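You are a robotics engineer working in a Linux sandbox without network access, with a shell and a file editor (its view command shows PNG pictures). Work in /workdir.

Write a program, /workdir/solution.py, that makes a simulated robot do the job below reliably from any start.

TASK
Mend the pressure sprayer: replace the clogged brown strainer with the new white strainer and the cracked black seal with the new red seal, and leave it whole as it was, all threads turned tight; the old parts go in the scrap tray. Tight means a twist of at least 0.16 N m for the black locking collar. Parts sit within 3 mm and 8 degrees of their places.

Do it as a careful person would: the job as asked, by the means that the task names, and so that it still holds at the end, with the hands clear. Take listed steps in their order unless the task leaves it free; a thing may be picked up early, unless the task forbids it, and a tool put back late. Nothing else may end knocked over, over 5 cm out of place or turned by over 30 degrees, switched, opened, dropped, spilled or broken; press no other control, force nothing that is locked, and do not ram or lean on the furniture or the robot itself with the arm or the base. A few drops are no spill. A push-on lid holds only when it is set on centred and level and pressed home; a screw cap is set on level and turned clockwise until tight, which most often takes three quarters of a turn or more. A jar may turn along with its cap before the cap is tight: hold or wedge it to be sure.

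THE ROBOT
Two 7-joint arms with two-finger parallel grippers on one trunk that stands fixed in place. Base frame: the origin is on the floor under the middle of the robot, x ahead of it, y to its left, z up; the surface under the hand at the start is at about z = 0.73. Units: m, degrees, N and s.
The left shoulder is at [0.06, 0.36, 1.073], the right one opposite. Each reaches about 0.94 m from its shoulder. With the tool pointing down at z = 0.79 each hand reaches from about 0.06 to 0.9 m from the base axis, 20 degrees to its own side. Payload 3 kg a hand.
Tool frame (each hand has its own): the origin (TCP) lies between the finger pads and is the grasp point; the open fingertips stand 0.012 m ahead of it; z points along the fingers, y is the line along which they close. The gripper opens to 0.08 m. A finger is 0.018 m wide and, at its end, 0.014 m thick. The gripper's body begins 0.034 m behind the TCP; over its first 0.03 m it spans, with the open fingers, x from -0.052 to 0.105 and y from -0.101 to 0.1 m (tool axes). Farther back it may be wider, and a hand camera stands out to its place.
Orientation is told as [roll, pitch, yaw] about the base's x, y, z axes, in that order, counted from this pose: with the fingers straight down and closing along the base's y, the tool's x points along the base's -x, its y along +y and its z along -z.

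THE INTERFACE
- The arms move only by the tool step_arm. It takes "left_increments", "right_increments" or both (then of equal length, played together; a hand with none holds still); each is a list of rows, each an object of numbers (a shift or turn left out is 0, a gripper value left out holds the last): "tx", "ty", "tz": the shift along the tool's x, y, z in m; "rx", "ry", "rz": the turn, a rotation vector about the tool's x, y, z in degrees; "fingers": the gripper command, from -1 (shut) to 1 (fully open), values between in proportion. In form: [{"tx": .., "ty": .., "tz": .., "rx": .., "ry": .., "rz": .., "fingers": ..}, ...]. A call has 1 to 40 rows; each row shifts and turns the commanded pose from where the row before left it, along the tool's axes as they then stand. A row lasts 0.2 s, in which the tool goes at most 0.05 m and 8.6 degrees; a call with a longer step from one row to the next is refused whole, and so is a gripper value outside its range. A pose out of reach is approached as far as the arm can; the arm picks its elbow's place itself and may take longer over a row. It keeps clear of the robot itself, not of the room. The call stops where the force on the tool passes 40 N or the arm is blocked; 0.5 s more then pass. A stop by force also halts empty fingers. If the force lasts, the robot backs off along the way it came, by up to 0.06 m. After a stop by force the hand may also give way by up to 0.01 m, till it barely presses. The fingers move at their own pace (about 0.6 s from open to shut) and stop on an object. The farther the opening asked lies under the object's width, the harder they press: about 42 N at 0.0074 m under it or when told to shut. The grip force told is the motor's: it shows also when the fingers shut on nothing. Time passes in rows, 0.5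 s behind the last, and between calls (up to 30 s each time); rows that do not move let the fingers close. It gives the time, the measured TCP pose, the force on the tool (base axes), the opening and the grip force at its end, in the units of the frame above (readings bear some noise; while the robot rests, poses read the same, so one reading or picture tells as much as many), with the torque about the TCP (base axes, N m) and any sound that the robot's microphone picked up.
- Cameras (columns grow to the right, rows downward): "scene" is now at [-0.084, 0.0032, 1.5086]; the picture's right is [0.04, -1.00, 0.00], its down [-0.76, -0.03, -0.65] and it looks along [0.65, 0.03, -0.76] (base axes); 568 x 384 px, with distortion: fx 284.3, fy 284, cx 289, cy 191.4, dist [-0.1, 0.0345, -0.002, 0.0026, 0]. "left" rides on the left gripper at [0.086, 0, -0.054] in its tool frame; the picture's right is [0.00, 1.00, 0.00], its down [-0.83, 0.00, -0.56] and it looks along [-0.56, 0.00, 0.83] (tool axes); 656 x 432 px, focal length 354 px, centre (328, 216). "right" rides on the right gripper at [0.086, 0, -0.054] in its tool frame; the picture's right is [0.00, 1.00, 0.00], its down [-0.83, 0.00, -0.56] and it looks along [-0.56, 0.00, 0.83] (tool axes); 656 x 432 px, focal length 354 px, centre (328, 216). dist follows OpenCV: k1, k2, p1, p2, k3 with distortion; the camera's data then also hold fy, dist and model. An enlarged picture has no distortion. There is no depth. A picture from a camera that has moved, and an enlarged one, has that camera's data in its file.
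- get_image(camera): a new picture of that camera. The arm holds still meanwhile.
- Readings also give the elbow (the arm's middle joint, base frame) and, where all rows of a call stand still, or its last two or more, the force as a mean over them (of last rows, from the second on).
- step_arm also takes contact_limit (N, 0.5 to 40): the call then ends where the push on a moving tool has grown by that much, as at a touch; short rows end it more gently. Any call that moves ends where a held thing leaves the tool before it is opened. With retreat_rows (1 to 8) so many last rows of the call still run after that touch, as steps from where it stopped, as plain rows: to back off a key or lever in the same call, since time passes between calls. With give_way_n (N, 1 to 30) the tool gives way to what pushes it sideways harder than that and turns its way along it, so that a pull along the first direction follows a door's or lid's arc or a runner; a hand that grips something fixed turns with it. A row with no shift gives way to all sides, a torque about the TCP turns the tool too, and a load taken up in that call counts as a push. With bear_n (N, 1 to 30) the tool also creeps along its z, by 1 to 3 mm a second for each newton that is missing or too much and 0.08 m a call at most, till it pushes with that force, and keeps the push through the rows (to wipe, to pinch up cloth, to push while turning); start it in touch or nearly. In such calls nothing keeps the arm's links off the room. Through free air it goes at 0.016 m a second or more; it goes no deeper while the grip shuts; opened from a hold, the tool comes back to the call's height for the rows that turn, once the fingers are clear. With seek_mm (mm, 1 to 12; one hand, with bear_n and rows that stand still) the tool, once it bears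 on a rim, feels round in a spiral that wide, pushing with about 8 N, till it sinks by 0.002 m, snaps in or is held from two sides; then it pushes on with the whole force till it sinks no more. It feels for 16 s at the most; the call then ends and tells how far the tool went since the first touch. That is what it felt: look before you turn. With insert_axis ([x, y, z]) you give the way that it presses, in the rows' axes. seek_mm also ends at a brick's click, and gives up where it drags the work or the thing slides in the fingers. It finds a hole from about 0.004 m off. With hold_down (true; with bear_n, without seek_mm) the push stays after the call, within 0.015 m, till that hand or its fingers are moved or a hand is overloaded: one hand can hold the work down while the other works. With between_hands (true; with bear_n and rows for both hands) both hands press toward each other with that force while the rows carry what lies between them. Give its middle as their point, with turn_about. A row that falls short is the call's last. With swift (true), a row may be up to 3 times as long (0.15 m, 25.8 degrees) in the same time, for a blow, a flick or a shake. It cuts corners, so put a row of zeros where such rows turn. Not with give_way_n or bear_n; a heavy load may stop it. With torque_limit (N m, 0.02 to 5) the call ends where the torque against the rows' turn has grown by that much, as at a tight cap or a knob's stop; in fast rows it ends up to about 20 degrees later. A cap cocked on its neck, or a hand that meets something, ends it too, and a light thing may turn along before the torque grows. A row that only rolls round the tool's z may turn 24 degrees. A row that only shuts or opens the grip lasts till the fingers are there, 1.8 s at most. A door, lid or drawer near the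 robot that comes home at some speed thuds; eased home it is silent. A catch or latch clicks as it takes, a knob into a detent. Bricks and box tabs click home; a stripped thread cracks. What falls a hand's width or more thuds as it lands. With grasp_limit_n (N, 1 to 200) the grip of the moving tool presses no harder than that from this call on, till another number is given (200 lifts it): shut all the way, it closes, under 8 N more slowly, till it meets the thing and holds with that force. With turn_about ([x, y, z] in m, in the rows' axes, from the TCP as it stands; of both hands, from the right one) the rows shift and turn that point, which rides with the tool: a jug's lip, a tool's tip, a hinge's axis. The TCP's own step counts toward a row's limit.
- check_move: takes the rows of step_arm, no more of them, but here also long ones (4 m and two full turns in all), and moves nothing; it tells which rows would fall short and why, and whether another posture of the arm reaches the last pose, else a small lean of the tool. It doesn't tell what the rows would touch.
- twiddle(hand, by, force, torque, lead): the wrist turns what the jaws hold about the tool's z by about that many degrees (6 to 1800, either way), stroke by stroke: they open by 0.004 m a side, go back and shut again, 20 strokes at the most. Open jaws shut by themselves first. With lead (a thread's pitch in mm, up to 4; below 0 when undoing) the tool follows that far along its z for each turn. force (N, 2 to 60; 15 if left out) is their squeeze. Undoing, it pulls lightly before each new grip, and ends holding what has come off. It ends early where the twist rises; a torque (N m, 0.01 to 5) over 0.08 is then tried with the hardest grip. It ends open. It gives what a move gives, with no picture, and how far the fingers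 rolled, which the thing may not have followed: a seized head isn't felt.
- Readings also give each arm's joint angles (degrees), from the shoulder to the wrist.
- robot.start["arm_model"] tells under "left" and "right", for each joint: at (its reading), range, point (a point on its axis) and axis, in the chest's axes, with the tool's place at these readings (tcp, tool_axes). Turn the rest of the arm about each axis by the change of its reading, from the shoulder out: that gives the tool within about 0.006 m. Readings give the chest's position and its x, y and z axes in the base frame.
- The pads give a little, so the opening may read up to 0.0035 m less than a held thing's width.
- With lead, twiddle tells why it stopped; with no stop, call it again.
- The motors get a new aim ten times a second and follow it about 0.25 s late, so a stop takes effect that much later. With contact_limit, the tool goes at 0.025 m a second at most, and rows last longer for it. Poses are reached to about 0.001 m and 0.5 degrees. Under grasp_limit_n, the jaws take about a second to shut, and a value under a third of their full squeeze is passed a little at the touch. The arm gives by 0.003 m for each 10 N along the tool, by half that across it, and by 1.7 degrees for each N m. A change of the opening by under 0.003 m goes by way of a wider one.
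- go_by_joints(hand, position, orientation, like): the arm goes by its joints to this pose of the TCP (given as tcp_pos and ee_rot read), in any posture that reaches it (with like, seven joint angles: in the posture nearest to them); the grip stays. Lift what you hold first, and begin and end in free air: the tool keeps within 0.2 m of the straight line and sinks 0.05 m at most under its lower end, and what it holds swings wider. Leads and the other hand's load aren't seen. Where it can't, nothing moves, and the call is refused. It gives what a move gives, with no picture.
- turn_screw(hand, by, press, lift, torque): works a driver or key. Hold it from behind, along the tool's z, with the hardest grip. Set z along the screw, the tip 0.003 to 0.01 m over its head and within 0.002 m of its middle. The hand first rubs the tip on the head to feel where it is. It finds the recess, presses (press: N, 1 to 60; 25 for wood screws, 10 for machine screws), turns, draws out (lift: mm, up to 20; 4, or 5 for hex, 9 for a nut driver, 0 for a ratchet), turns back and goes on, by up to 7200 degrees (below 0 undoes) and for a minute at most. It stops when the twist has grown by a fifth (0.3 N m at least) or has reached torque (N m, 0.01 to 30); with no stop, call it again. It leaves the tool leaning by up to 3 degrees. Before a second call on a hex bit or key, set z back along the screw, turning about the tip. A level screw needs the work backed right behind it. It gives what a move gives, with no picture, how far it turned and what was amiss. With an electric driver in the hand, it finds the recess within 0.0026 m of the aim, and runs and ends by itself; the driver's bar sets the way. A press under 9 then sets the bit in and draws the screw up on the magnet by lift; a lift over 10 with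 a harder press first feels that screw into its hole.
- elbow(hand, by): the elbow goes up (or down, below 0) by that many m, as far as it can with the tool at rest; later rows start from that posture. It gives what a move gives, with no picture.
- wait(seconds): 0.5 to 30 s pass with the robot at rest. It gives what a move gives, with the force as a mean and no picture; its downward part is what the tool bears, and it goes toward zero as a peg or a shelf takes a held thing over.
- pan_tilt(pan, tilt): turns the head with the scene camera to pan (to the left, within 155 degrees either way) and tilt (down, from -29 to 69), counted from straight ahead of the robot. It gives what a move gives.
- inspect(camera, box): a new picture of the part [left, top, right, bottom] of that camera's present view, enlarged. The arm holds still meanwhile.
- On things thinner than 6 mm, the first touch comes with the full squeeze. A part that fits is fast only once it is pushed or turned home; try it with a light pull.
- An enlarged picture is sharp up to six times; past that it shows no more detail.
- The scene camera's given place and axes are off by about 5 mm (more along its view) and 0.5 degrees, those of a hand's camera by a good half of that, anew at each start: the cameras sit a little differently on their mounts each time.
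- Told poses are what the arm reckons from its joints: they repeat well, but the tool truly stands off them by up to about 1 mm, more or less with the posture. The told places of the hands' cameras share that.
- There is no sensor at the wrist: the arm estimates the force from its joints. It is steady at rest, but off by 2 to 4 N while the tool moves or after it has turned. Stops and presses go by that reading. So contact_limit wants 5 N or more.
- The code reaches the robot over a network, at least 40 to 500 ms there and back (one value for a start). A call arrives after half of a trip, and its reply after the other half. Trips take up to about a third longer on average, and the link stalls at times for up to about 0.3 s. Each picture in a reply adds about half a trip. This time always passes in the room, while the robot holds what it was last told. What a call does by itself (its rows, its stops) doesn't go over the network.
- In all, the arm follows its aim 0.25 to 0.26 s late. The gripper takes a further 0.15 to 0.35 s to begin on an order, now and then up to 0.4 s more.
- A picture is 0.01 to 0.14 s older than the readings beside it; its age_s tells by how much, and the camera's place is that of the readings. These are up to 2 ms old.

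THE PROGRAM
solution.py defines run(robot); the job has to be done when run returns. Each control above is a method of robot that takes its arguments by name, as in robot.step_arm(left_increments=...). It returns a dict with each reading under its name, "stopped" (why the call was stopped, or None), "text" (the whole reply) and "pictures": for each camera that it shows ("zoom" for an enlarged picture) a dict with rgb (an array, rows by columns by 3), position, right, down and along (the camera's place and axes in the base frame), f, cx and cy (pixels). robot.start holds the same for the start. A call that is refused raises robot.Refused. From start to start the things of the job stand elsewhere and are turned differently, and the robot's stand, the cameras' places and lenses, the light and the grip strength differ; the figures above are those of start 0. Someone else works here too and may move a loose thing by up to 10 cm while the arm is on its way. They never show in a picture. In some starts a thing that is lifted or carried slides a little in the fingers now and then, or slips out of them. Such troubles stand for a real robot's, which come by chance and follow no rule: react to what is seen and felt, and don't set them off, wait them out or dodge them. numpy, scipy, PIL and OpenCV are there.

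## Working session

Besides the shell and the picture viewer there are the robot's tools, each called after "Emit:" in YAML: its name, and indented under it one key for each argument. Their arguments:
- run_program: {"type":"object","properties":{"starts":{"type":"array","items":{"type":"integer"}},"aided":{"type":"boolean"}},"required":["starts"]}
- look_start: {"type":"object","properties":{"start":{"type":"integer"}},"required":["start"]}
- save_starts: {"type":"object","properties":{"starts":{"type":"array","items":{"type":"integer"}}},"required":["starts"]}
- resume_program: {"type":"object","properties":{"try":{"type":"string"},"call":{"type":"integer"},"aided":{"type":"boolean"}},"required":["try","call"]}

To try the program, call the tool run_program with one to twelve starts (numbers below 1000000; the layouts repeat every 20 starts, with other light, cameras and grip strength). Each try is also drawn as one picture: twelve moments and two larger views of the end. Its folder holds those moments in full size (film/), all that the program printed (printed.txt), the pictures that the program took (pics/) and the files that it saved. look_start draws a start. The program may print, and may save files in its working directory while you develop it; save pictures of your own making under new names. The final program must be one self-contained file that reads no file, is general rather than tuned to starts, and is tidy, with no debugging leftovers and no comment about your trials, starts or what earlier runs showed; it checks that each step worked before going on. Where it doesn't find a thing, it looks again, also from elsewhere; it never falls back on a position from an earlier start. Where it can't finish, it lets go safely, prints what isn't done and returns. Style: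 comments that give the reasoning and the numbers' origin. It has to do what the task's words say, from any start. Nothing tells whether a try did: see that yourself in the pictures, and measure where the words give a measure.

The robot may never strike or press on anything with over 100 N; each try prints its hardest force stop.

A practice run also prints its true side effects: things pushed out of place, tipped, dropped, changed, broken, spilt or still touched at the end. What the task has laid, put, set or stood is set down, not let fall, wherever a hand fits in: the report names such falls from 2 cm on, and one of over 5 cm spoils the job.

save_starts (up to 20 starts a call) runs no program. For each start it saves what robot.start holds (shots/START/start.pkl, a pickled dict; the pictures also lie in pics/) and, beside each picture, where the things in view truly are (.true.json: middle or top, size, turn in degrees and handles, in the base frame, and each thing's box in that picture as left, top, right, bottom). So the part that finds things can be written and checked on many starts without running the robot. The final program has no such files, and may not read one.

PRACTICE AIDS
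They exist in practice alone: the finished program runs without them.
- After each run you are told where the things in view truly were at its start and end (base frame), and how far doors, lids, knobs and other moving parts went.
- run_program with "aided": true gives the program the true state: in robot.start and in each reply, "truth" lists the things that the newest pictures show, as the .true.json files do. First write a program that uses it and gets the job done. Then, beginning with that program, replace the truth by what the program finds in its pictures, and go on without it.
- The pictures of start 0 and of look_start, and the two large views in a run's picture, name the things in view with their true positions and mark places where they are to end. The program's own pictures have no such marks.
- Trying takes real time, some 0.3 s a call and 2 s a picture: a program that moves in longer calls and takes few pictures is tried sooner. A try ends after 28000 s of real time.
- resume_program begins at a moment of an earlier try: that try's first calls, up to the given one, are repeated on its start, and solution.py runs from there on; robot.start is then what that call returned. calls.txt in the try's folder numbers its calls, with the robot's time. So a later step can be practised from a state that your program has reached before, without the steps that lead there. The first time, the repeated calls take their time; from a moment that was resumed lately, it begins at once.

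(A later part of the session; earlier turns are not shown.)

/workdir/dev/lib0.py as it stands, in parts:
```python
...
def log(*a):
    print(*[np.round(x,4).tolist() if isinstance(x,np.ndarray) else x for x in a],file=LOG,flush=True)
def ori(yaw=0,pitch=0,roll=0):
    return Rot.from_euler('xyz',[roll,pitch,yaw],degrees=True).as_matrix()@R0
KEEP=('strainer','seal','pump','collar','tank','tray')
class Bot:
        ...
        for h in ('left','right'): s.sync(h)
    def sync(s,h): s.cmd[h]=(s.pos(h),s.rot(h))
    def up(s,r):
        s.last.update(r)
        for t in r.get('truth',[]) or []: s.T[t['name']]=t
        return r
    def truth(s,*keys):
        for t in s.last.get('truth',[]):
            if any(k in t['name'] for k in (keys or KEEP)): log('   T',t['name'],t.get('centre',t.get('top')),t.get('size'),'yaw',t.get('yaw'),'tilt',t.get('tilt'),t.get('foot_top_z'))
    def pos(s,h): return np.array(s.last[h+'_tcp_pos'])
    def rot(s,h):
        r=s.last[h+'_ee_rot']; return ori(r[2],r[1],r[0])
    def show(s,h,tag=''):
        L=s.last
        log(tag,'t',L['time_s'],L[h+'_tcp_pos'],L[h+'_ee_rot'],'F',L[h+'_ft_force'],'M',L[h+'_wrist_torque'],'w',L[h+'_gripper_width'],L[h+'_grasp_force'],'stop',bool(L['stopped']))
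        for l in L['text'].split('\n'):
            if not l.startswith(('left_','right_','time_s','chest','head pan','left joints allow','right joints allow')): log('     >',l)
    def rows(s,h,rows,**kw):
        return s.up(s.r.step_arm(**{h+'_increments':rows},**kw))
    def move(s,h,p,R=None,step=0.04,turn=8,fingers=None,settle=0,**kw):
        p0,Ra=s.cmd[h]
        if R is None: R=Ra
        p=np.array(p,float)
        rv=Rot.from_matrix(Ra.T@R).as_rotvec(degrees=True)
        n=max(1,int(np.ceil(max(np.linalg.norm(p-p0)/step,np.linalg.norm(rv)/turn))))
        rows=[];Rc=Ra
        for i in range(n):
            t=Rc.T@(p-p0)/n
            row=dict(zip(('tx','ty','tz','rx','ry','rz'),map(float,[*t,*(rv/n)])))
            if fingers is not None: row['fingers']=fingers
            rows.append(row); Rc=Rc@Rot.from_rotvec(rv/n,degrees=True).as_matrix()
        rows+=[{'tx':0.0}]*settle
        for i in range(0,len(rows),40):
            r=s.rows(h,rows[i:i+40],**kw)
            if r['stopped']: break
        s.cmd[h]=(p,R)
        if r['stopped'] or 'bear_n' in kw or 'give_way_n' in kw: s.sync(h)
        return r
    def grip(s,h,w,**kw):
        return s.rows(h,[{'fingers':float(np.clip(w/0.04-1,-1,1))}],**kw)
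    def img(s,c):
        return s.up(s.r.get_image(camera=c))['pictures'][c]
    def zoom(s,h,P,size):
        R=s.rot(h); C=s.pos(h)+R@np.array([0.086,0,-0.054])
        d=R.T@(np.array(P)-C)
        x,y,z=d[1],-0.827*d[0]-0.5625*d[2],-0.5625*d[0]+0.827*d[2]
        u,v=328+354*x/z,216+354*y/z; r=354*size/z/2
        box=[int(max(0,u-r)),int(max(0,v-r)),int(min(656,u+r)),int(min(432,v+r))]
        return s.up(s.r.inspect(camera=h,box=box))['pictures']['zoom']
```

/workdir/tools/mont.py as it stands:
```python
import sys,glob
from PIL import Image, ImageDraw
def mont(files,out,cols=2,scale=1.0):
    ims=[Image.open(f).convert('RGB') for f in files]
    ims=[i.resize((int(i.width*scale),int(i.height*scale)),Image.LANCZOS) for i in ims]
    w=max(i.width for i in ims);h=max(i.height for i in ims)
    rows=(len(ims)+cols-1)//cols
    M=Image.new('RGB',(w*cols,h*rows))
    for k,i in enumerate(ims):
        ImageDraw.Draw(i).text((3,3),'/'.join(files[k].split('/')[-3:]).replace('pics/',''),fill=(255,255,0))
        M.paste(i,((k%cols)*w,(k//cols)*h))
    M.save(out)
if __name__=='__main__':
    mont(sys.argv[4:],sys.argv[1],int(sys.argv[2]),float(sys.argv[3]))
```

Emit:
run_program:
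  starts: [0]
  aided: true

```text
start 0: the program ran to its end; ended at 94 s after 56 calls; force stops 0; side effects: sprayer collar is still touched; sprayer pump is still touched; picture: runs/004_start0/film.png
truly, at the start (base frame, m): new white strainer middle [0.665, -0.042, 0.78], turned 158.0 degrees; new red seal middle [0.627, -0.21, 0.744], turned -49.0 degrees; yellow-handled air pump middle [0.555, 0.09, 0.917], turned -90.0 degrees; black locking collar middle [0.555, 0.09, 0.922], turned -90.0 degrees; scrap tray top [0.483, -0.115, 0.742], turned -90.0 degrees; white spray button middle [0.662, -0.305, 0.839], slid to -0.0 (shut 0.0, open 0.005); white spray head middle [0.662, -0.305, 0.807], turned 70.0 degrees; pink spray button middle [0.732, -0.332, 0.837], slid to -0.0 (shut 0.0, open 0.005); pink spray head middle [0.732, -0.332, 0.805], turned -140.0 degrees; purple spray button middle [0.789, -0.323, 0.837], slid to -0.0 (shut 0.0, open 0.005); purple spray head middle [0.789, -0.323, 0.805], turned -30.0 degrees; white-topped spray bottle middle [0.662, -0.305, 0.777], turned 70.0 degrees; pressure sprayer tank middle [0.555, 0.097, 0.826], turned -90.0 degrees; flip lid of the solution bottle middle [0.894, -0.339, 0.893], turned to -0.0 degrees (shut 0.0, open 150.0); dip tube of the white head middle [0.662, -0.301, 0.756], turned to -0.1 degrees (shut -32.0, open 32.0); teal cap middle [0.894, -0.339, 0.883], turned 160.0 degrees
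truly, at the end (base frame, m): new white strainer middle [0.665, -0.042, 0.78], turned 158.0 degrees; new red seal middle [0.627, -0.21, 0.744], turned -49.0 degrees; yellow-handled air pump middle [0.559, 0.094, 0.919], turned -84.0 degrees; black locking collar middle [0.559, 0.094, 0.926], turned 110.0 degrees; scrap tray top [0.483, -0.115, 0.742], turned -90.0 degrees; pressure sprayer tank middle [0.557, 0.099, 0.828], turned -90.0 degrees; sprayer repair board middle [0.545, 0.09, 0.756], turned -90.0 degrees; scrap tray middle [0.483, -0.115, 0.753], turned -90.0 degrees; white spray button middle [0.662, -0.305, 0.839], slid to -0.0 (shut 0.0, open 0.005); white spray head middle [0.662, -0.305, 0.807], turned 70.0 degrees; pressure sprayer leaflet middle [0.866, 0.013, 0.863], turned -104.0 degrees; pink spray button middle [0.732, -0.332, 0.837], slid to -0.0 (shut 0.0, open 0.005); pink spray head middle [0.732, -0.332, 0.805], turned -140.0 degrees; white-topped spray bottle middle [0.662, -0.305, 0.777], turned 70.0 degrees; dip tube of the white head middle [0.662, -0.301, 0.756], turned to -0.1 degrees (shut -32.0, open 32.0); purple spray button middle [0.789, -0.323, 0.837], slid to -0.0 (shut 0.0, open 0.005)
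truly, parts that move: white spray button slides from 0 (shut) to 5 (open) mm: -0 at the start, -0 to -0 on the way, -0 at the end; pink spray button slides from 0 (shut) to 5 (open) mm: -0 at the start, -0 to -0 on the way, -0 at the end; purple spray button slides from 0 (shut) to 5 (open) mm: -0 at the start, -0 to -0 on the way, -0 at the end; flip lid of the solution bottle turns from 0 (shut) to 150 (open) degrees: -0 at the start, -0 to -0 on the way, -0 at the end; dip tube of the white head turns from -32 (shut) to 32 (open) degrees: -0.1 at the start, -0.1 to -0.1 on the way, -0.1 at the end
```

```bash
cd /workdir && cat runs/004_start0/log.txt | sed 's/black locking //; s/yellow-handled air //; s/\[0.057, 0.057, 0.037\]//; s/\[0.046, 0.046, 0.126\]//' | awk '/^   T/{printf "%s",$0; next}{printf "\n%s",$0}' | cut -c1-290
```

```text
 t 5.7 [0.5546, 0.0894, 0.9996] [-0.2, 0.1, -100.0] F [-1.3, 1.0, 1.1] M [0.26, -0.33, 0.11] w 0.08 0.1 stop False
 t 7.8 [0.5547, 0.0902, 0.9467] [-0.2, 0.0, -99.8] F [0.5, 0.0, 1.6] M [0.19, -0.18, 0.14] w 0.08 0.0 stop False
time_s: 7.8
left_tcp_pos: [0.5547, 0.0902, 0.9467]
left_ee_rot: [-0.2, 0.0, -99.8]
left_ft_force: [0.5, 0.0, 1.6]
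left_mean force: [0.32, -0.14, 1.39]
left_wrist_torque: [0.19, -0.18, 0.14]
left_gripper_width: 0.08
left_grasp_force: 0.0
left_joint angles: [15.6, 12.1, 13.3, 122.9, -3.8, 45.6, -68.5]
left_elbow: [0.194, 0.3029, 1.3651]
right_tcp_pos: [0.5011, -0.2996, 1.1]
right_ee_rot: [0.0, 0.0, 0.0]
right_ft_force: [0.7, 0.2, -0.5]
right_mean force: [0.77, 0.21, -0.41]
right_wrist_torque: [-0.03, 0.18, 0.17]
right_gripper_width: 0.08
right_grasp_force: 0.2
right_joint angles: [4.6, -19.0, 2.9, 134.6, 1.1, 64.4, 6.9]
right_elbow: [0.035, -0.3579, 1.3989]
left joints allow a turn about the tool's z of: [140.0, -190.0]
chest position: [0.0, -0.0001, 1.0729]
chest axes: [[1.0, 0.0, 0.0], [0.0, 1.0, 0.0], [0.0, 0.0, 1.0]]
head pan, tilt: [2.3, 49.2]
grip t 11.4 [0.5552, 0.0902, 0.9469] [-0.2, 0.0, -99.8] F [0.2, -0.4, 1.1] M [0.22, -0.25, 0.22] w 0.0556 22.7 stop False   T collar [0.555, 0.09, 0.922]  yaw -90.0 tilt 0 [0.903, 0.94]   T pressure sprayer tank [0.555, 0.097, 0.826] [0.199, 0.092, 0.176] yaw -90.0 tilt 0 [0.738, 0.914]
y-80 t 14.1 [0.5552, 0.0902, 0.9471] [-0.2, 0.0, -80.0] F [-1.6, 0.4, 1.9] M [0.12, -0.29, -0.1] w 0.0556 22.9 stop False   T pump [0.555, 0.09, 0.917]  yaw -88.0 tilt 0 [0.854, 0.98]   T collar [0.555, 0.09, 0.922]  yaw -70.0 tilt 0 [0.904, 0.941]
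y-60 t 16.0 [0.5552, 0.0902, 0.9471] [-0.2, 0.0, -59.9] F [-1.6, -0.6, 1.6] M [0.16, -0.28, 0.13] w 0.0556 23.2 stop False   T pump [0.555, 0.09, 0.917]  yaw -89.0 tilt 0 [0.854, 0.98]   T collar [0.555, 0.09, 0.922]  yaw -50.0 tilt 0 [0.904, 0.941]
y-40 t 17.8 [0.5551, 0.0901, 0.9473] [-0.3, 0.0, -40.1] F [-2.4, 0.6, 0.8] M [-0.06, -0.31, 0.07] w 0.0556 22.8 stop False   T pump [0.555, 0.09, 0.917]  yaw -89.0 tilt 0 [0.854, 0.98]   T collar [0.555, 0.09, 0.923]  yaw -30.0 tilt 0 [0.904, 0.941]
y-20 t 19.7 [0.5551, 0.09, 0.9475] [-0.3, 0.1, -20.0] F [-0.7, -0.3, 4.5] M [0.27, 0.04, 0.12] w 0.0556 22.5 stop False   T pump [0.555, 0.09, 0.917]  yaw -89.0 tilt 0 [0.854, 0.98]   T collar [0.555, 0.09, 0.923]  yaw -10.0 tilt 0 [0.904, 0.941]
y0 t 21.4 [0.5551, 0.0898, 0.948] [-0.3, 0.1, 0.0] F [-2.4, -0.2, 4.5] M [0.18, -0.26, 0.01] w 0.0556 23.3 stop False   T pump [0.555, 0.09, 0.917]  yaw -89.0 tilt 0 [0.854, 0.98]   T collar [0.555, 0.09, 0.923]  yaw 10.0 tilt 0 [0.904, 0.941]
y20 t 23.3 [0.5551, 0.0897, 0.9483] [-0.3, 0.1, 19.9] F [-1.1, -0.3, 5.1] M [0.09, 0.13, -0.04] w 0.0556 22.9 stop False   T pump [0.555, 0.09, 0.917]  yaw -89.0 tilt 0 [0.854, 0.98]   T collar [0.555, 0.09, 0.923]  yaw 30.0 tilt 0 [0.905, 0.942]
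y40 t 25.3 [0.5551, 0.0896, 0.9485] [-0.3, 0.1, 40.0] F [-2.1, -1.2, 6.4] M [0.11, 0.0, -0.02] w 0.0556 22.6 stop False   T pump [0.555, 0.09, 0.917]  yaw -89.0 tilt 0 [0.854, 0.98]   T collar [0.555, 0.09, 0.923]  yaw 50.0 tilt 0 [0.905, 0.942]
y60 t 27.0 [0.5552, 0.0898, 0.9487] [-0.2, 0.1, 60.0] F [-2.2, -0.3, 4.3] M [0.0, -0.03, -0.03] w 0.0556 22.9 stop False   T pump [0.555, 0.09, 0.917]  yaw -89.0 tilt 0 [0.854, 0.98]   T collar [0.555, 0.09, 0.924]  yaw 70.0 tilt 0 [0.905, 0.942]
y80 t 29.0 [0.5554, 0.0897, 0.9489] [-0.2, 0.1, 79.9] F [-3.9, -0.3, 5.4] M [0.07, 0.0, -0.06] w 0.0556 23.2 stop False   T pump [0.555, 0.09, 0.917]  yaw -89.0 tilt 0 [0.854, 0.98]   T collar [0.555, 0.09, 0.924]  yaw 90.0 tilt 0 [0.905, 0.942]
y100 t 31.1 [0.5555, 0.0896, 0.9492] [-0.2, 0.1, 100.2] F [-2.3, 1.8, 7.5] M [-0.21, 0.25, -0.13] w 0.0556 23.4 stop False   T pump [0.555, 0.09, 0.917]  yaw -89.0 tilt 0 [0.854, 0.98]   T collar [0.555, 0.09, 0.924]  yaw 110.0 tilt 0 [0.906, 0.943]
pull t 34.2 [0.5554, 0.0897, 0.9502] [-0.1, 0.1, 100.2] F [-0.3, 0.7, -2.1] M [-0.16, 0.27, -0.11] w 0.0556 22.9 stop False   T collar [0.555, 0.09, 0.925]  yaw 110.0 tilt 0 [0.907, 0.944]   T pressure sprayer tank [0.555, 0.097, 0.827] [0.199, 0.092, 0.176] yaw -89.0 tilt 0 [0.739, 0.915]
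back t 36.7 [0.5557, 0.0898, 0.9491] [-0.1, 0.1, 100.2] F [-2.2, 0.7, 6.1] M [-0.03, 0.29, -0.03] w 0.0556 22.7 stop False   T collar [0.555, 0.09, 0.924]  yaw 110.0 tilt 0 [0.906, 0.943]   T pressure sprayer tank [0.555, 0.097, 0.826] [0.199, 0.092, 0.176] yaw -89.0 tilt 0 [0.738, 0.914] 
 t 42.7 [0.5551, 0.0908, 0.9459] [-0.1, 0.1, 135.8] F [-1.3, -1.5, 4.6] M [0.0, 0.31, -0.06] w 0.0756 0.2 stop False
     > left hand out of reach, approached as far as the arm can: row 3 (row 3: joint 2, 7 at its end (1 is at the shoulder); short by 0.001 m and 18.0 degrees)
grip t 44.6 [0.5548, 0.0905, 0.946] [-0.1, 0.0, 135.8] F [-0.3, -2.0, 4.8] M [0.04, 0.43, -0.1] w 0.056 27.1 stop False   T collar [0.555, 0.09, 0.924]  yaw 110.0 tilt 0 [0.906, 0.943]   T pressure sprayer tank [0.555, 0.097, 0.826] [0.199, 0.092, 0.176] yaw -89.0 tilt 0 [0.738, 0.914]
y-80 t 45.7 [0.5544, 0.0916, 0.9461] [0.1, 0.2, 135.7] F [0.8, -4.3, 5.1] M [0.01, 0.45, -0.18] w 0.056 27.6 stop False
     > left hand out of reach, approached as far as the arm can: row 1 (row 1: joint 2, 7 at its end (1 is at the shoulder); short by 0.001 m and 4.0 degrees)   T pump [0.555, 0.09, 0.917]  yaw -82.0 tilt 0 [0.854, 0.98]   T collar [0.555, 0.091, 0.924]  yaw 110.0 tilt 0 [0.906, 0.943]
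y-60 t 46.9 [0.5545, 0.0928, 0.9465] [0.3, 0.3, 136.0] F [-1.1, -4.0, 4.6] M [-0.07, 0.32, -0.13] w 0.056 27.5 stop False
     > left hand out of reach, approached as far as the arm can: row 1 (row 1: joint 2, 7 at its end (1 is at the shoulder); short by 0.001 m and 4.0 degrees)   T pump [0.555, 0.091, 0.918]  yaw -82.0 tilt 1 [0.854, 0.981]   T collar [0.555, 0.092, 0.925]  yaw 110.0 tilt 1 [0.906, 0.944]
y-40 t 48.0 [0.5545, 0.0927, 0.9464] [0.3, 0.3, 136.1] F [-1.2, -3.9, 4.7] M [-0.06, 0.3, -0.11] w 0.056 27.4 stop False
     > left hand out of reach, approached as far as the arm can: row 1 (row 1: joint 2, 7 at its end (1 is at the shoulder); short by 0.0 m and 5.0 degrees)   T pump [0.555, 0.091, 0.917]  yaw -82.0 tilt 1 [0.854, 0.981]   T collar [0.555, 0.092, 0.925]  yaw 110.0 tilt 1 [0.906, 0.943]
y-20 t 49.1 [0.5544, 0.0933, 0.9466] [0.4, 0.3, 136.1] F [-0.3, -3.5, 2.2] M [-0.15, 0.31, -0.01] w 0.056 27.8 stop False
     > left hand out of reach, approached as far as the arm can: row 1 (row 1: joint 2, 7 at its end (1 is at the shoulder); short by 0.001 m and 4.0 degrees)   T pump [0.555, 0.092, 0.918]  yaw -82.0 tilt 1 [0.854, 0.981]   T collar [0.555, 0.092, 0.925]  yaw 110.0 tilt 1 [0.906, 0.944]
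y0 t 50.2 [0.5544, 0.0933, 0.9466] [0.4, 0.2, 136.1] F [-0.2, -3.4, 2.2] M [-0.11, 0.37, -0.02] w 0.056 27.9 stop False
     > left hand out of reach, approached as far as the arm can: row 1 (row 1: joint 2, 7 at its end (1 is at the shoulder); short by 0.0 m and 5.0 degrees)   T pump [0.555, 0.092, 0.918]  yaw -82.0 tilt 1 [0.854, 0.981]   T collar [0.555, 0.092, 0.925]  yaw 110.0 tilt 1 [0.906, 0.944]
y20 t 51.4 [0.5544, 0.0933, 0.9466] [0.4, 0.2, 136.1] F [-0.5, -3.4, 2.5] M [-0.1, 0.37, 0.0] w 0.056 27.5 stop False
     > left hand out of reach, approached as far as the arm can: row 1 (row 1: joint 2, 7 at its end (1 is at the shoulder); short by 0.0 m and 5.0 degrees)   T pump [0.555, 0.092, 0.918]  yaw -82.0 tilt 1 [0.854, 0.981]   T collar [0.555, 0.092, 0.925]  yaw 110.0 tilt 1 [0.906, 0.944]
y40 t 52.5 [0.5544, 0.0933, 0.9466] [0.4, 0.2, 136.1] F [-0.4, -3.3, 2.2] M [-0.11, 0.38, 0.01] w 0.056 27.8 stop False
     > left hand out of reach, approached as far as the arm can: row 1 (row 1: joint 2, 7 at its end (1 is at the shoulder); short by 0.0 m and 4.0 degrees)   T pump [0.555, 0.092, 0.918]  yaw -82.0 tilt 1 [0.854, 0.981]   T collar [0.555, 0.092, 0.925]  yaw 110.0 tilt 1 [0.906, 0.944]
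y60 t 53.6 [0.5544, 0.0933, 0.9466] [0.4, 0.2, 136.1] F [-0.6, -3.4, 2.4] M [-0.08, 0.36, 0.03] w 0.056 27.4 stop False
     > left hand out of reach, approached as far as the arm can: row 1 (row 1: joint 2, 7 at its end (1 is at the shoulder); short by 0.0 m and 5.0 degrees)   T pump [0.555, 0.092, 0.918]  yaw -82.0 tilt 1 [0.854, 0.981]   T collar [0.555, 0.092, 0.925]  yaw 110.0 tilt 1 [0.906, 0.944]
y80 t 54.7 [0.5544, 0.0933, 0.9466] [0.4, 0.2, 136.1] F [-0.4, -3.3, 2.3] M [-0.05, 0.39, 0.05] w 0.056 27.8 stop False
     > left hand out of reach, approached as far as the arm can: row 1 (row 1: joint 2, 7 at its end (1 is at the shoulder); short by 0.0 m and 4.0 degrees)   T pump [0.555, 0.092, 0.918]  yaw -82.0 tilt 1 [0.854, 0.981]   T collar [0.555, 0.092, 0.925]  yaw 110.0 tilt 1 [0.906, 0.944]
y100 t 55.9 [0.5544, 0.0933, 0.9466] [0.4, 0.2, 136.1] F [-0.4, -3.2, 2.2] M [-0.05, 0.4, 0.05] w 0.056 27.4 stop False
     > left hand out of reach, approached as far as the arm can: row 1 (row 1: joint 2, 7 at its end (1 is at the shoulder); short by 0.0 m and 4.0 degrees)   T pump [0.555, 0.092, 0.918]  yaw -82.0 tilt 1 [0.854, 0.981]   T collar [0.555, 0.092, 0.925]  yaw 110.0 tilt 1 [0.906, 0.944]
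pull t 59.1 [0.5546, 0.0937, 0.9493] [0.2, 0.2, 136.1] F [-1.0, -2.9, -1.2] M [0.13, 0.35, -0.09] w 0.056 27.6 stop False   T collar [0.555, 0.093, 0.927]  yaw 110.0 tilt 1 [0.908, 0.946]   T pressure sprayer tank [0.555, 0.099, 0.829] [0.199, 0.092, 0.176] yaw -90.0 tilt 1 [0.74, 0.919]
back t 61.6 [0.5544, 0.0934, 0.9466] [0.2, 0.1, 136.1] F [-0.2, -2.2, 0.4] M [-0.03, 0.35, -0.08] w 0.056 27.3 stop False   T collar [0.555, 0.092, 0.925]  yaw 110.0 tilt 1 [0.906, 0.944]   T pressure sprayer tank [0.555, 0.099, 0.827] [0.199, 0.092, 0.176] yaw -90.0 tilt 1 [0.737, 0.916] 
 t 65.5 [0.5545, 0.0937, 0.9459] [0.2, 0.1, 136.1] F [-1.3, -1.5, 4.3] M [-0.04, 0.13, -0.03] w 0.0752 0.0 stop False
     > left hand out of reach, approached as far as the arm can: row 1 (row 1: joint 7 at its end (1 is at the shoulder); short by 0.0 m and 18.0 degrees)
grip t 68.3 [0.5538, 0.0933, 0.946] [0.2, 0.1, 136.0] F [-1.9, -2.7, 5.5] M [-0.02, 0.18, -0.05] w 0.0564 23.0 stop False   T collar [0.556, 0.091, 0.924]  yaw 110.0 tilt 0 [0.906, 0.943]   T pressure sprayer tank [0.556, 0.098, 0.826] [0.199, 0.092, 0.176] yaw -90.0 tilt 0 [0.738, 0.914]
y-80 t 69.4 [0.5538, 0.094, 0.9462] [0.4, 0.2, 136.0] F [-1.9, -3.0, 5.0] M [-0.13, 0.22, -0.15] w 0.0564 22.9 stop False
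     > left hand out of reach, approached as far as the arm can: row 1 (row 1: joint 2, 7 at its end (1 is at the shoulder); short by 0.001 m and 4.0 degrees)   T pump [0.555, 0.091, 0.917]  yaw -84.0 tilt 0 [0.854, 0.98]   T collar [0.556, 0.091, 0.924]  yaw 110.0 tilt 0 [0.906, 0.943]
y-60 t 70.5 [0.5535, 0.0948, 0.9461] [0.5, 0.3, 136.0] F [-1.1, -3.7, 5.8] M [-0.14, 0.21, -0.15] w 0.0564 22.8 stop False
     > left hand out of reach, approached as far as the arm can: row 1 (row 1: joint 2, 7 at its end (1 is at the shoulder); short by 0.001 m and 4.0 degrees)   T pump [0.555, 0.092, 0.918]  yaw -83.0 tilt 1 [0.854, 0.981]   T collar [0.556, 0.092, 0.925]  yaw 110.0 tilt 1 [0.906, 0.944]
y-40 t 71.7 [0.5535, 0.095, 0.9461] [0.5, 0.3, 136.0] F [-1.2, -3.2, 5.8] M [-0.14, 0.24, -0.18] w 0.0564 23.4 stop False
     > left hand out of reach, approached as far as the arm can: row 1 (row 1: joint 2, 7 at its end (1 is at the shoulder); short by 0.0 m and 5.0 degrees)   T pump [0.555, 0.092, 0.918]  yaw -83.0 tilt 1 [0.854, 0.981]   T collar [0.556, 0.093, 0.925]  yaw 110.0 tilt 1 [0.906, 0.944]
y-20 t 72.8 [0.5535, 0.0958, 0.9465] [0.7, 0.4, 136.4] F [-0.8, -3.1, 5.8] M [-0.23, 0.28, -0.19] w 0.0564 22.8 stop False
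     > left hand out of reach, approached as far as the arm can: row 1 (row 1: joint 2, 7 at its end (1 is at the shoulder); short by 0.001 m and 4.0 degrees)   T pump [0.555, 0.092, 0.918]  yaw -83.0 tilt 1 [0.854, 0.981]   T collar [0.556, 0.093, 0.925]  yaw 110.0 tilt 1 [0.906, 0.944]
y0 t 74.0 [0.5535, 0.096, 0.9466] [0.7, 0.4, 136.4] F [-1.0, -3.1, 6.4] M [-0.25, 0.28, -0.18] w 0.0564 23.4 stop False
     > left hand out of reach, approached as far as the arm can: row 1 (row 1: joint 2, 7 at its end (1 is at the shoulder); short by 0.0 m and 5.0 degrees)   T pump [0.555, 0.093, 0.918]  yaw -83.0 tilt 1 [0.854, 0.981]   T collar [0.556, 0.093, 0.925]  yaw 110.0 tilt 1 [0.906, 0.944]
y20 t 75.1 [0.5535, 0.096, 0.9466] [0.7, 0.4, 136.4] F [-1.0, -3.0, 6.1] M [-0.22, 0.28, -0.15] w 0.0564 23.2 stop False
     > left hand out of reach, approached as far as the arm can: row 1 (row 1: joint 2, 7 at its end (1 is at the shoulder); short by 0.0 m and 5.0 degrees)   T pump [0.555, 0.093, 0.918]  yaw -83.0 tilt 1 [0.854, 0.981]   T collar [0.556, 0.093, 0.925]  yaw 110.0 tilt 1 [0.906, 0.944]
y40 t 76.2 [0.5534, 0.0967, 0.9466] [0.8, 0.4, 136.4] F [-1.4, -3.7, 6.3] M [-0.24, 0.29, -0.12] w 0.0564 23.0 stop False
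     > left hand out of reach, approached as far as the arm can: row 1 (row 1: joint 2, 7 at its end (1 is at the shoulder); short by 0.001 m and 4.0 degrees)   T pump [0.555, 0.093, 0.918]  yaw -83.0 tilt 1 [0.854, 0.981]   T collar [0.556, 0.094, 0.925]  yaw 110.0 tilt 1 [0.906, 0.944]
y60 t 77.3 [0.5534, 0.0968, 0.9467] [0.9, 0.4, 136.4] F [-1.2, -3.5, 6.1] M [-0.22, 0.3, -0.09] w 0.0564 23.1 stop False
     > left hand out of reach, approached as far as the arm can: row 1 (row 1: joint 2, 7 at its end (1 is at the shoulder); short by 0.0 m and 5.0 degrees)   T pump [0.555, 0.093, 0.918]  yaw -83.0 tilt 1 [0.854, 0.982]   T collar [0.556, 0.094, 0.925]  yaw 110.0 tilt 1 [0.906, 0.944]
y80 t 78.6 [0.5531, 0.0973, 0.9469] [1.0, 0.4, 136.4] F [-1.3, -4.4, 5.9] M [-0.19, 0.3, -0.05] w 0.0564 23.5 stop False
     > left hand out of reach, approached as far as the arm can: row 1 (row 1: joint 2, 7 at its end (1 is at the shoulder); short by 0.001 m and 4.0 degrees)   T pump [0.555, 0.094, 0.918]  yaw -83.0 tilt 1 [0.855, 0.982]   T collar [0.555, 0.095, 0.925]  yaw 110.0 tilt 1 [0.906, 0.945]
y100 t 79.7 [0.5534, 0.0985, 0.947] [1.2, 0.6, 136.7] F [-2.9, -5.7, 8.8] M [-0.45, 0.42, -0.01] w 0.0564 23.5 stop False
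     > left hand out of reach, approached as far as the arm can: row 1 (row 1: joint 2, 7 at its end (1 is at the shoulder); short by 0.001 m and 4.0 degrees)   T pump [0.555, 0.095, 0.918]  yaw -83.0 tilt 2 [0.855, 0.982]   T collar [0.555, 0.096, 0.925]  yaw 110.0 tilt 2 [0.906, 0.945]
pull t 82.9 [0.5528, 0.1003, 0.9481] [0.9, 0.5, 136.8] F [-2.6, -4.2, -0.6] M [-0.15, 0.43, 0.02] w 0.0564 23.4 stop False   T collar [0.555, 0.097, 0.926]  yaw 110.0 tilt 2 [0.906, 0.946]   T pressure sprayer tank [0.555, 0.101, 0.828] [0.199, 0.092, 0.176] yaw -90.0 tilt 2 [0.736, 0.92]
back t 85.5 [0.5531, 0.1, 0.9476] [0.9, 0.6, 136.8] F [-1.8, -5.3, 7.5] M [-0.22, 0.47, -0.09] w 0.0564 23.6 stop False   T collar [0.555, 0.097, 0.926]  yaw 110.0 tilt 2 [0.906, 0.946]   T pressure sprayer tank [0.556, 0.101, 0.827] [0.199, 0.092, 0.176] yaw -90.0 tilt 2 [0.736, 0.919]   
 t 89.8 [0.5537, 0.1013, 0.9456] [0.4, 0.4, 137.4] F [-0.5, -1.5, 6.9] M [-0.04, 0.19, -0.07] w 0.0752 0.1 stop False
     > left hand out of reach, approached as far as the arm can: row 1 (row 1: joint 2, 7 at its end (1 is at the shoulder); short by 0.001 m and 18.0 degrees)
grip t 93.2 [0.5528, 0.1004, 0.9474] [0.6, 0.7, 137.2] F [-5.6, -3.4, 11.6] M [-0.2, 0.21, -0.11] w 0.0556 23.8 stop False   T collar [0.559, 0.094, 0.926]  yaw 110.0 tilt 2 [0.906, 0.945]   T pressure sprayer tank [0.557, 0.099, 0.828] [0.199, 0.092, 0.176] yaw -90.0 tilt 2 [0.736, 0.919]
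```

```bash
cd /workdir && python3 - <<'EOF'
s=open('dev/lib0.py').read()
a=s.index("    def move(s,h");b=s.index("    def grip(")
s=s[:a]+'''    def move(s,h,p=None,e=None,step=0.04,turn=8,fingers=None,settle=0,**kw):
        p0,e0=s.cmd[h]
        e=e0 if e is None else np.r_[np.atleast_1d(e),0,0][:3].astype(float)
        p=p0 if p is None else np.array(p,float)
        n=max(1,int(np.ceil(max(np.linalg.norm(p-p0)/step,np.abs(e-e0).sum()/turn))))
        rows=[];Rc=ori(*e0)
        for i in range(n):
            Rn=ori(*(e0+(e-e0)*(i+1)/n))
            t=Rc.T@(p-p0)/n; rv=Rot.from_matrix(Rc.T@Rn).as_rotvec(degrees=True)
            row={k:float(v) for k,v in zip(('tx','ty','tz','rx','ry','rz'),[*t,*rv]) if abs(v)>1e-9 or k=='tz'}
            if fingers is not None: row['fingers']=fingers
            rows.append(row); Rc=Rn
        rows+=[{'tx':0.0}]*settle
        for i in range(0,len(rows),40):
            r=s.rows(h,rows[i:i+40],**kw)
            if r['stopped']: break
        s.cmd[h]=(p,e)
        if r['stopped'] or 'bear_n' in kw or 'give_way_n' in kw or 'out of reach' in r['text']: s.sync(h)
        return r
'''+s[b:]
s=s.replace("    def sync(s,h): s.cmd[h]=(s.pos(h),s.rot(h))\n","""    def sync(s,h):
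        e=np.array(s.last[h+'_ee_rot'][::-1]); ref=s.cmd[h][1][0] if h in s.cmd else -60
        e[0]=(e[0]-ref+180)%360-180+ref
        s.cmd[h]=(s.pos(h),e)
""")
a=s.index("    def truth(");b=s.index("    def pos(")
s=s[:a]+'''    def truth(s,*keys):
        o=[]
        for t in s.last.get('truth',[]):
            if any(k in t['name'] for k in (keys or KEEP)): o.append(f"{' '.join(t['name'].split()[-2:])} {t.get('centre',t.get('top'))} y{t.get('yaw')} t{t.get('tilt')} {t.get('foot_top_z')}")
        log('   T',' | '.join(o))
'''+s[b:]
s=s.replace("log('     >',l)","log('     >',l[:200])")
open('dev/lib0.py','w').write(s)
EOF
cat dev/lib0.py > solution.py; cat >> solution.py <<'EOF'
def run(robot):
    b=Bot(robot); h='left'
    N=np.array([0.555,0.09,0.0]); Z=np.array([0,0,1.])
    b.move('right',[0.5,-0.3,1.1])
    b.move(h,N+Z*1.0,0); b.move(h,e=-200,turn=20)
    b.move(h,N+Z*0.9478,step=0.015,settle=2); b.show(h)
    b.grip(h,0,grasp_limit_n=30); b.show(h,'grip')
    b.move(h,N+Z*0.9505,70,turn=8); b.show(h); b.truth('collar','tank')
    b.grip(h,0.075); b.move(h,e=-200,turn=20); b.move(h,N+Z*0.9475,settle=1);  b.grip(h,0); b.show(h,'grip')
    for k in range(1,7):
        z=0.9475+k*0.0005
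        b.move(h,N+Z*z,-200+45*k,settle=3); b.show(h,f'k{k}'); b.truth('collar')
        b.move(h,N+Z*(z+0.005),step=0.002,settle=3); b.show(h,'pull'); b.truth('collar','pump')
        if b.T['yellow-handled air pump']['foot_top_z'][1]<0.9805: break
        b.move(h,N+Z*(z),step=0.002,settle=1)
    b.move(h,N+Z*1.04,step=0.01); b.show(h); b.truth()
    b.move(h,e=0,turn=20); b.img(h)
    robot.inspect(camera='scene',box=[240,120,300,180])
    P=np.array([0.50,0.30,0])
    b.move(h,P+Z*1.04); b.move(h,P+Z*0.79)
    b.move(h,P+Z*0.77,step=0.003,contact_limit=6); b.show(h,'set'); b.truth('collar')
    b.grip(h,0.08); b.move(h,P+Z*0.86); b.img(h); b.zoom(h,P+Z*0.76,0.08); b.truth('collar')
    b.move(h,P+Z*1.04); b.move(h,N+Z*1.04); b.img(h); b.zoom(h,N+Z*0.94,0.1); b.truth()
    b.move(h,N+Z*0.971,step=0.02,settle=1); b.grip(h,0); b.show(h,'grip'); b.img(h)
    b.move(h,N+Z*1.07,step=0.01); b.show(h); b.truth(); b.img(h)
    robot.inspect(camera='scene',box=[240,115,300,175])
    b.move('right',[0.555,-0.12,1.1],[90,-45]); b.zoom('right',N+Z*1.0,0.13); b.zoom('right',N+Z*0.92,0.07)
    b.move(h,[0.555,0.35,1.07]); 
    b.move('right',N+Z*1.02,[45,0]); b.img('right'); b.zoom('right',N+Z*0.92,0.07); b.show('right'); b.truth()
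EOF
```

```text
(no output)
```

Emit:
run_program:
  starts: [0]
  aided: true

```text
start 0: the program ran to its end; ended at 114 s after 56 calls; force stops 2, the hardest at 42 N; side effects: sprayer tank was pushed out of place; picture: runs/005_start0/film.png
truly, at the start (base frame, m): new white strainer middle [0.665, -0.042, 0.78], turned 158.0 degrees; new red seal middle [0.627, -0.21, 0.744], turned -49.0 degrees; yellow-handled air pump middle [0.555, 0.09, 0.917], turned -90.0 degrees; black locking collar middle [0.555, 0.09, 0.922], turned -90.0 degrees; scrap tray top [0.483, -0.115, 0.742], turned -90.0 degrees; white spray button middle [0.662, -0.305, 0.839], slid to -0.0 (shut 0.0, open 0.005); white spray head middle [0.662, -0.305, 0.807], turned 70.0 degrees; pink spray button middle [0.732, -0.332, 0.837], slid to -0.0 (shut 0.0, open 0.005); pink spray head middle [0.732, -0.332, 0.805], turned -140.0 degrees; purple spray button middle [0.789, -0.323, 0.837], slid to -0.0 (shut 0.0, open 0.005); purple spray head middle [0.789, -0.323, 0.805], turned -30.0 degrees; white-topped spray bottle middle [0.662, -0.305, 0.777], turned 70.0 degrees; pressure sprayer tank middle [0.555, 0.097, 0.826], turned -90.0 degrees; flip lid of the solution bottle middle [0.894, -0.339, 0.893], turned to -0.0 degrees (shut 0.0, open 150.0); dip tube of the white head middle [0.662, -0.301, 0.756], turned to -0.1 degrees (shut -32.0, open 32.0); teal cap middle [0.894, -0.339, 0.883], turned 160.0 degrees
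truly, at the end (base frame, m): new white strainer middle [0.665, -0.042, 0.78], turned 158.0 degrees; new red seal middle [0.627, -0.21, 0.744], turned -49.0 degrees; yellow-handled air pump middle [0.5, 0.301, 0.917], turned -160.0 degrees; black locking collar middle [0.5, 0.3, 0.928], turned 19.0 degrees; scrap tray top [0.483, -0.115, 0.742], turned -90.0 degrees; pressure sprayer tank middle [0.507, 0.303, 0.826], turned -160.0 degrees; sprayer repair board middle [0.545, 0.09, 0.756], turned -90.0 degrees; blue spray head middle [0.67, 0.5, 0.805], turned 0.0 degrees; orange hose coupling middle [0.598, 0.445, 0.737], turned -90.0 degrees; scrap tray middle [0.483, -0.115, 0.753], turned -90.0 degrees; blue-topped spray bottle middle [0.67, 0.5, 0.776], turned 0.0 degrees; orange hose coupling middle [0.598, 0.484, 0.737], turned -90.0 degrees; white suction hose middle [0.478, 0.465, 0.734]; pressure sprayer leaflet middle [0.866, 0.013, 0.863], turned -104.0 degrees; green spray head middle [0.78, 0.52, 0.807], turned -120.0 degrees; orange hose coupling middle [0.598, 0.523, 0.737], turned -90.0 degrees
truly, parts that move: white spray button slides from 0 (shut) to 5 (open) mm: -0 at the start, -0 to -0 on the way, -0 at the end; pink spray button slides from 0 (shut) to 5 (open) mm: -0 at the start, -0 to -0 on the way, -0 at the end; purple spray button slides from 0 (shut) to 5 (open) mm: -0 at the start, -0 to -0 on the way, -0 at the end; flip lid of the solution bottle turns from 0 (shut) to 150 (open) degrees: -0 at the start, -0 to -0 on the way, -0 at the end; dip tube of the white head turns from -32 (shut) to 32 (open) degrees: -0.1 at the start, -0.1 to -0.1 on the way, -0.1 at the end; blue spray button slides from 0 (shut) to 5 (open) mm: -0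 at the start, -0 to -0 on the way, -0 at the end; dip tube of the blue head turns from -32 (shut) to 32 (open) degrees: -0.1 at the start, -0.1 to -0.1 on the way, -0.1 at the end
```

```bash
cd /workdir && cat runs/005_start0/log.txt | cut -c1-600;  python3 tools/mont.py /tmp/a.png 3 0.8 $(ls runs/005_start0/pics/*.png | grep -v 000_); tail -1 runs/005_start0/calls.txt
```

```text
 t 9.3 [0.5553, 0.0907, 0.9477] [0.0, -0.2, 160.2] F [-0.9, 0.8, 0.5] M [0.2, -0.35, 0.05] w 0.08 0.2 stop False
grip t 12.5 [0.5551, 0.0905, 0.9477] [0.0, -0.2, 160.2] F [-2.1, -0.4, 0.6] M [0.33, -0.48, 0.12] w 0.056 24.6 stop False
 t 20.2 [0.5554, 0.0902, 0.9505] [-0.2, 0.2, 70.2] F [-1.4, -2.0, 0.9] M [0.07, 0.06, -0.02] w 0.056 24.3 stop False
   T locking collar [0.555, 0.09, 0.925] y180.0 t0 [0.906, 0.943] | sprayer tank [0.555, 0.097, 0.826] y-89.0 t0 [0.738, 0.914]
grip t 29.4 [0.5547, 0.09, 0.948] [-0.2, 0.2, 160.1] F [-0.6, -0.2, 1.4] M [0.28, -0.32, 0.24] w 0.0564 25.1 stop False
k1 t 32.1 [0.5546, 0.0898, 0.9486] [-0.2, 0.2, -155.2] F [0.1, -0.3, 0.8] M [0.24, -0.09, 0.12] w 0.0564 24.7 stop False
   T locking collar [0.555, 0.09, 0.925] y-135.0 t0 [0.907, 0.944]
pull t 34.3 [0.5549, 0.0907, 0.9528] [-0.1, 0.1, -155.3] F [-0.2, -0.3, -3.3] M [0.26, -0.28, 0.04] w 0.0564 25.2 stop False
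   T air pump [0.555, 0.09, 0.921] y-89.0 t0 [0.858, 0.985] | locking collar [0.555, 0.091, 0.93] y-135.0 t0 [0.911, 0.948]
k2 t 38.7 [0.5553, 0.0901, 0.9491] [-0.2, 0.0, -110.0] F [-1.2, -0.6, 0.9] M [0.32, -0.28, 0.12] w 0.056 24.9 stop False
   T locking collar [0.555, 0.09, 0.926] y-90.0 t0 [0.907, 0.945]
pull t 40.9 [0.555, 0.0903, 0.9532] [-0.1, -0.1, -110.1] F [-1.1, -0.1, -2.6] M [0.25, -0.3, 0.06] w 0.056 24.5 stop False
   T air pump [0.555, 0.09, 0.921] y-89.0 t0 [0.858, 0.984] | locking collar [0.555, 0.091, 0.93] y-90.0 t0 [0.911, 0.949]
k3 t 45.4 [0.5549, 0.0902, 0.9497] [-0.2, -0.2, -65.1] F [-0.7, -0.8, 0.6] M [0.16, -0.19, 0.1] w 0.056 25.3 stop False
   T locking collar [0.554, 0.091, 0.927] y-45.0 t0 [0.908, 0.945]
pull t 47.5 [0.5546, 0.0903, 0.9538] [-0.1, -0.1, -65.2] F [-1.5, 0.0, -3.2] M [0.13, -0.29, 0.04] w 0.056 24.8 stop False
   T air pump [0.554, 0.09, 0.921] y-89.0 t0 [0.858, 0.985] | locking collar [0.554, 0.091, 0.931] y-45.0 t0 [0.912, 0.949]
k4 t 52.0 [0.5556, 0.09, 0.95] [-0.2, 0.0, -20.0] F [-1.3, -1.3, 2.1] M [0.17, -0.12, 0.08] w 0.056 24.9 stop False
   T locking collar [0.555, 0.09, 0.927] y0.0 t0 [0.908, 0.946]
pull t 54.0 [0.5551, 0.0906, 0.9547] [-0.3, 0.0, -20.0] F [-2.2, -1.0, -2.8] M [0.11, -0.26, 0.05] w 0.056 24.4 stop False
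   T air pump [0.554, 0.09, 0.922] y-90.0 t0 [0.858, 0.985] | locking collar [0.554, 0.091, 0.931] y0.0 t0 [0.913, 0.95]
k5 t 58.6 [0.5556, 0.0903, 0.9508] [-0.2, 0.0, 24.9] F [-0.6, -1.4, 1.4] M [0.25, 0.04, 0.02] w 0.056 24.8 stop False
   T locking collar [0.555, 0.09, 0.927] y45.0 t0 [0.909, 0.946]
pull t 60.7 [0.5551, 0.0907, 0.9551] [-0.2, 0.0, 24.9] F [-0.3, -1.1, -2.2] M [0.18, 0.06, -0.02] w 0.056 24.9 stop False
   T air pump [0.554, 0.09, 0.921] y-90.0 t0 [0.858, 0.985] | locking collar [0.554, 0.09, 0.932] y45.0 t0 [0.913, 0.95]
k6 t 65.1 [0.5554, 0.0906, 0.9508] [-0.3, 0.1, 69.9] F [-1.9, -0.4, -0.7] M [-0.05, 0.17, 0.07] w 0.056 24.9 stop False
   T locking collar [0.555, 0.09, 0.928] y90.0 t0 [0.909, 0.946]
pull t 67.2 [0.5554, 0.0906, 0.9554] [-0.3, 0.0, 69.8] F [-1.8, -0.9, -0.9] M [0.05, -0.08, 0.02] w 0.056 24.9 stop False
   T air pump [0.555, 0.089, 0.921] y-89.0 t0 [0.858, 0.984] | locking collar [0.555, 0.09, 0.932] y90.0 t0 [0.914, 0.951]
 t 71.7 [0.5556, 0.0907, 1.0408] [-0.3, 0.0, 69.8] F [-2.3, 0.1, -1.3] M [-0.17, -0.06, -0.13] w 0.056 24.8 stop False
   T white strainer [0.665, -0.042, 0.78] y158.0 t0 [0.738, 0.823] | red seal [0.627, -0.21, 0.744] y-49.0 t0 [0.738, 0.75] | air pump [0.555, 0.09, 1.007] y-90.0 t0 [0.944, 1.07] | locking collar [0.555, 0.09, 1.018] y90.0 t0 [0.999, 1.036] | scrap tray [0.483, -0.115, 0.742] y-90.0 tNone None | sprayer tank [0.555, 0.098, 0.916] y-90.0 t0 [0.828, 1.004] | scrap tray [0.483, -0.115, 0.753] y-90.0 t0 [0.738, 0.768]
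set t 80.0 [0.5015, 0.3003, 0.9491] [0.0, -0.1, 0.0] F [-0.7, 0.3, -2.9] M [-0.03, -0.07, 0.05] w 0.056 25.0 stop True
     > stops so far: 1, the hardest at 40 N
     > stopped in row 2 (left hand): the force on the tool changed by as much as was asked; the commanded pose now lies on the row's line, as far along as the tool got
   T locking collar [0.501, 0.3, 0.928] y19.0 t0 [0.91, 0.947]
   T locking collar [0.5, 0.3, 0.928] y19.0 t0 [0.909, 0.946]
   T white strainer [0.665, -0.042, 0.78] y158.0 t0 [0.738, 0.823] | red seal [0.627, -0.21, 0.744] y-49.0 t0 [0.738, 0.75] | air pump [0.5, 0.301, 0.917] y-160.0 t0 [0.854, 0.98] | locking collar [0.5, 0.3, 0.928] y19.0 t0 [0.909, 0.946] | scrap tray [0.483, -0.115, 0.742] y-90.0 tNone None | sprayer tank [0.507, 0.303, 0.826] y-160.0 t0 [0.738, 0.914] | scrap tray [0.483, -0.115, 0.753] y-90.0 t0 [0.738, 0.768]
grip t 95.7 [0.555, 0.0902, 0.9699] [-0.2, -0.8, 0.0] F [0.9, 0.2, 0.9] M [-0.23, 0.12, 0.04] w 0.0 24.4 stop False
     > stops so far: 2, the hardest at 42 N
 t 99.3 [0.5545, 0.0907, 1.0697] [-0.2, -0.8, 0.0] F [0.2, 0.4, -1.5] M [-0.25, 0.1, -0.04] w 0.0 24.6 stop False
     > stops so far: 2, the hardest at 42 N
   T white strainer [0.665, -0.042, 0.78] y158.0 t0 [0.738, 0.823] | red seal [0.627, -0.21, 0.744] y-49.0 t0 [0.738, 0.75] | air pump [0.5, 0.301, 0.917] y-160.0 t0 [0.854, 0.98] | locking collar [0.5, 0.3, 0.928] y19.0 t0 [0.909, 0.946] | scrap tray [0.483, -0.115, 0.742] y-90.0 tNone None | sprayer tank [0.507, 0.303, 0.826] y-160.0 t0 [0.738, 0.914] | scrap tray [0.483, -0.115, 0.753] y-90.0 t0 [0.738, 0.768]
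 t 112.7 [0.5552, 0.0901, 1.0206] [-0.2, -0.1, 44.9] F [-1.8, 3.1, -1.9] M [-0.59, -0.31, 0.12] w 0.08 0.0 stop False
     > 3.09 times; it has an f, cx and cy of its own
   T white strainer [0.665, -0.042, 0.78] y158.0 t0 [0.738, 0.823] | red seal [0.627, -0.21, 0.744] y-49.0 t0 [0.738, 0.75] | air pump [0.5, 0.301, 0.917] y-160.0 t0 [0.854, 0.98] | locking collar [0.5, 0.3, 0.928] y19.0 t0 [0.909, 0.946] | scrap tray [0.483, -0.115, 0.742] y-90.0 tNone None | sprayer tank [0.507, 0.303, 0.826] y-160.0 t0 [0.738, 0.914] | scrap tray [0.483, -0.115, 0.753] y-90.0 t0 [0.738, 0.768]
56 113.8 s inspect
```

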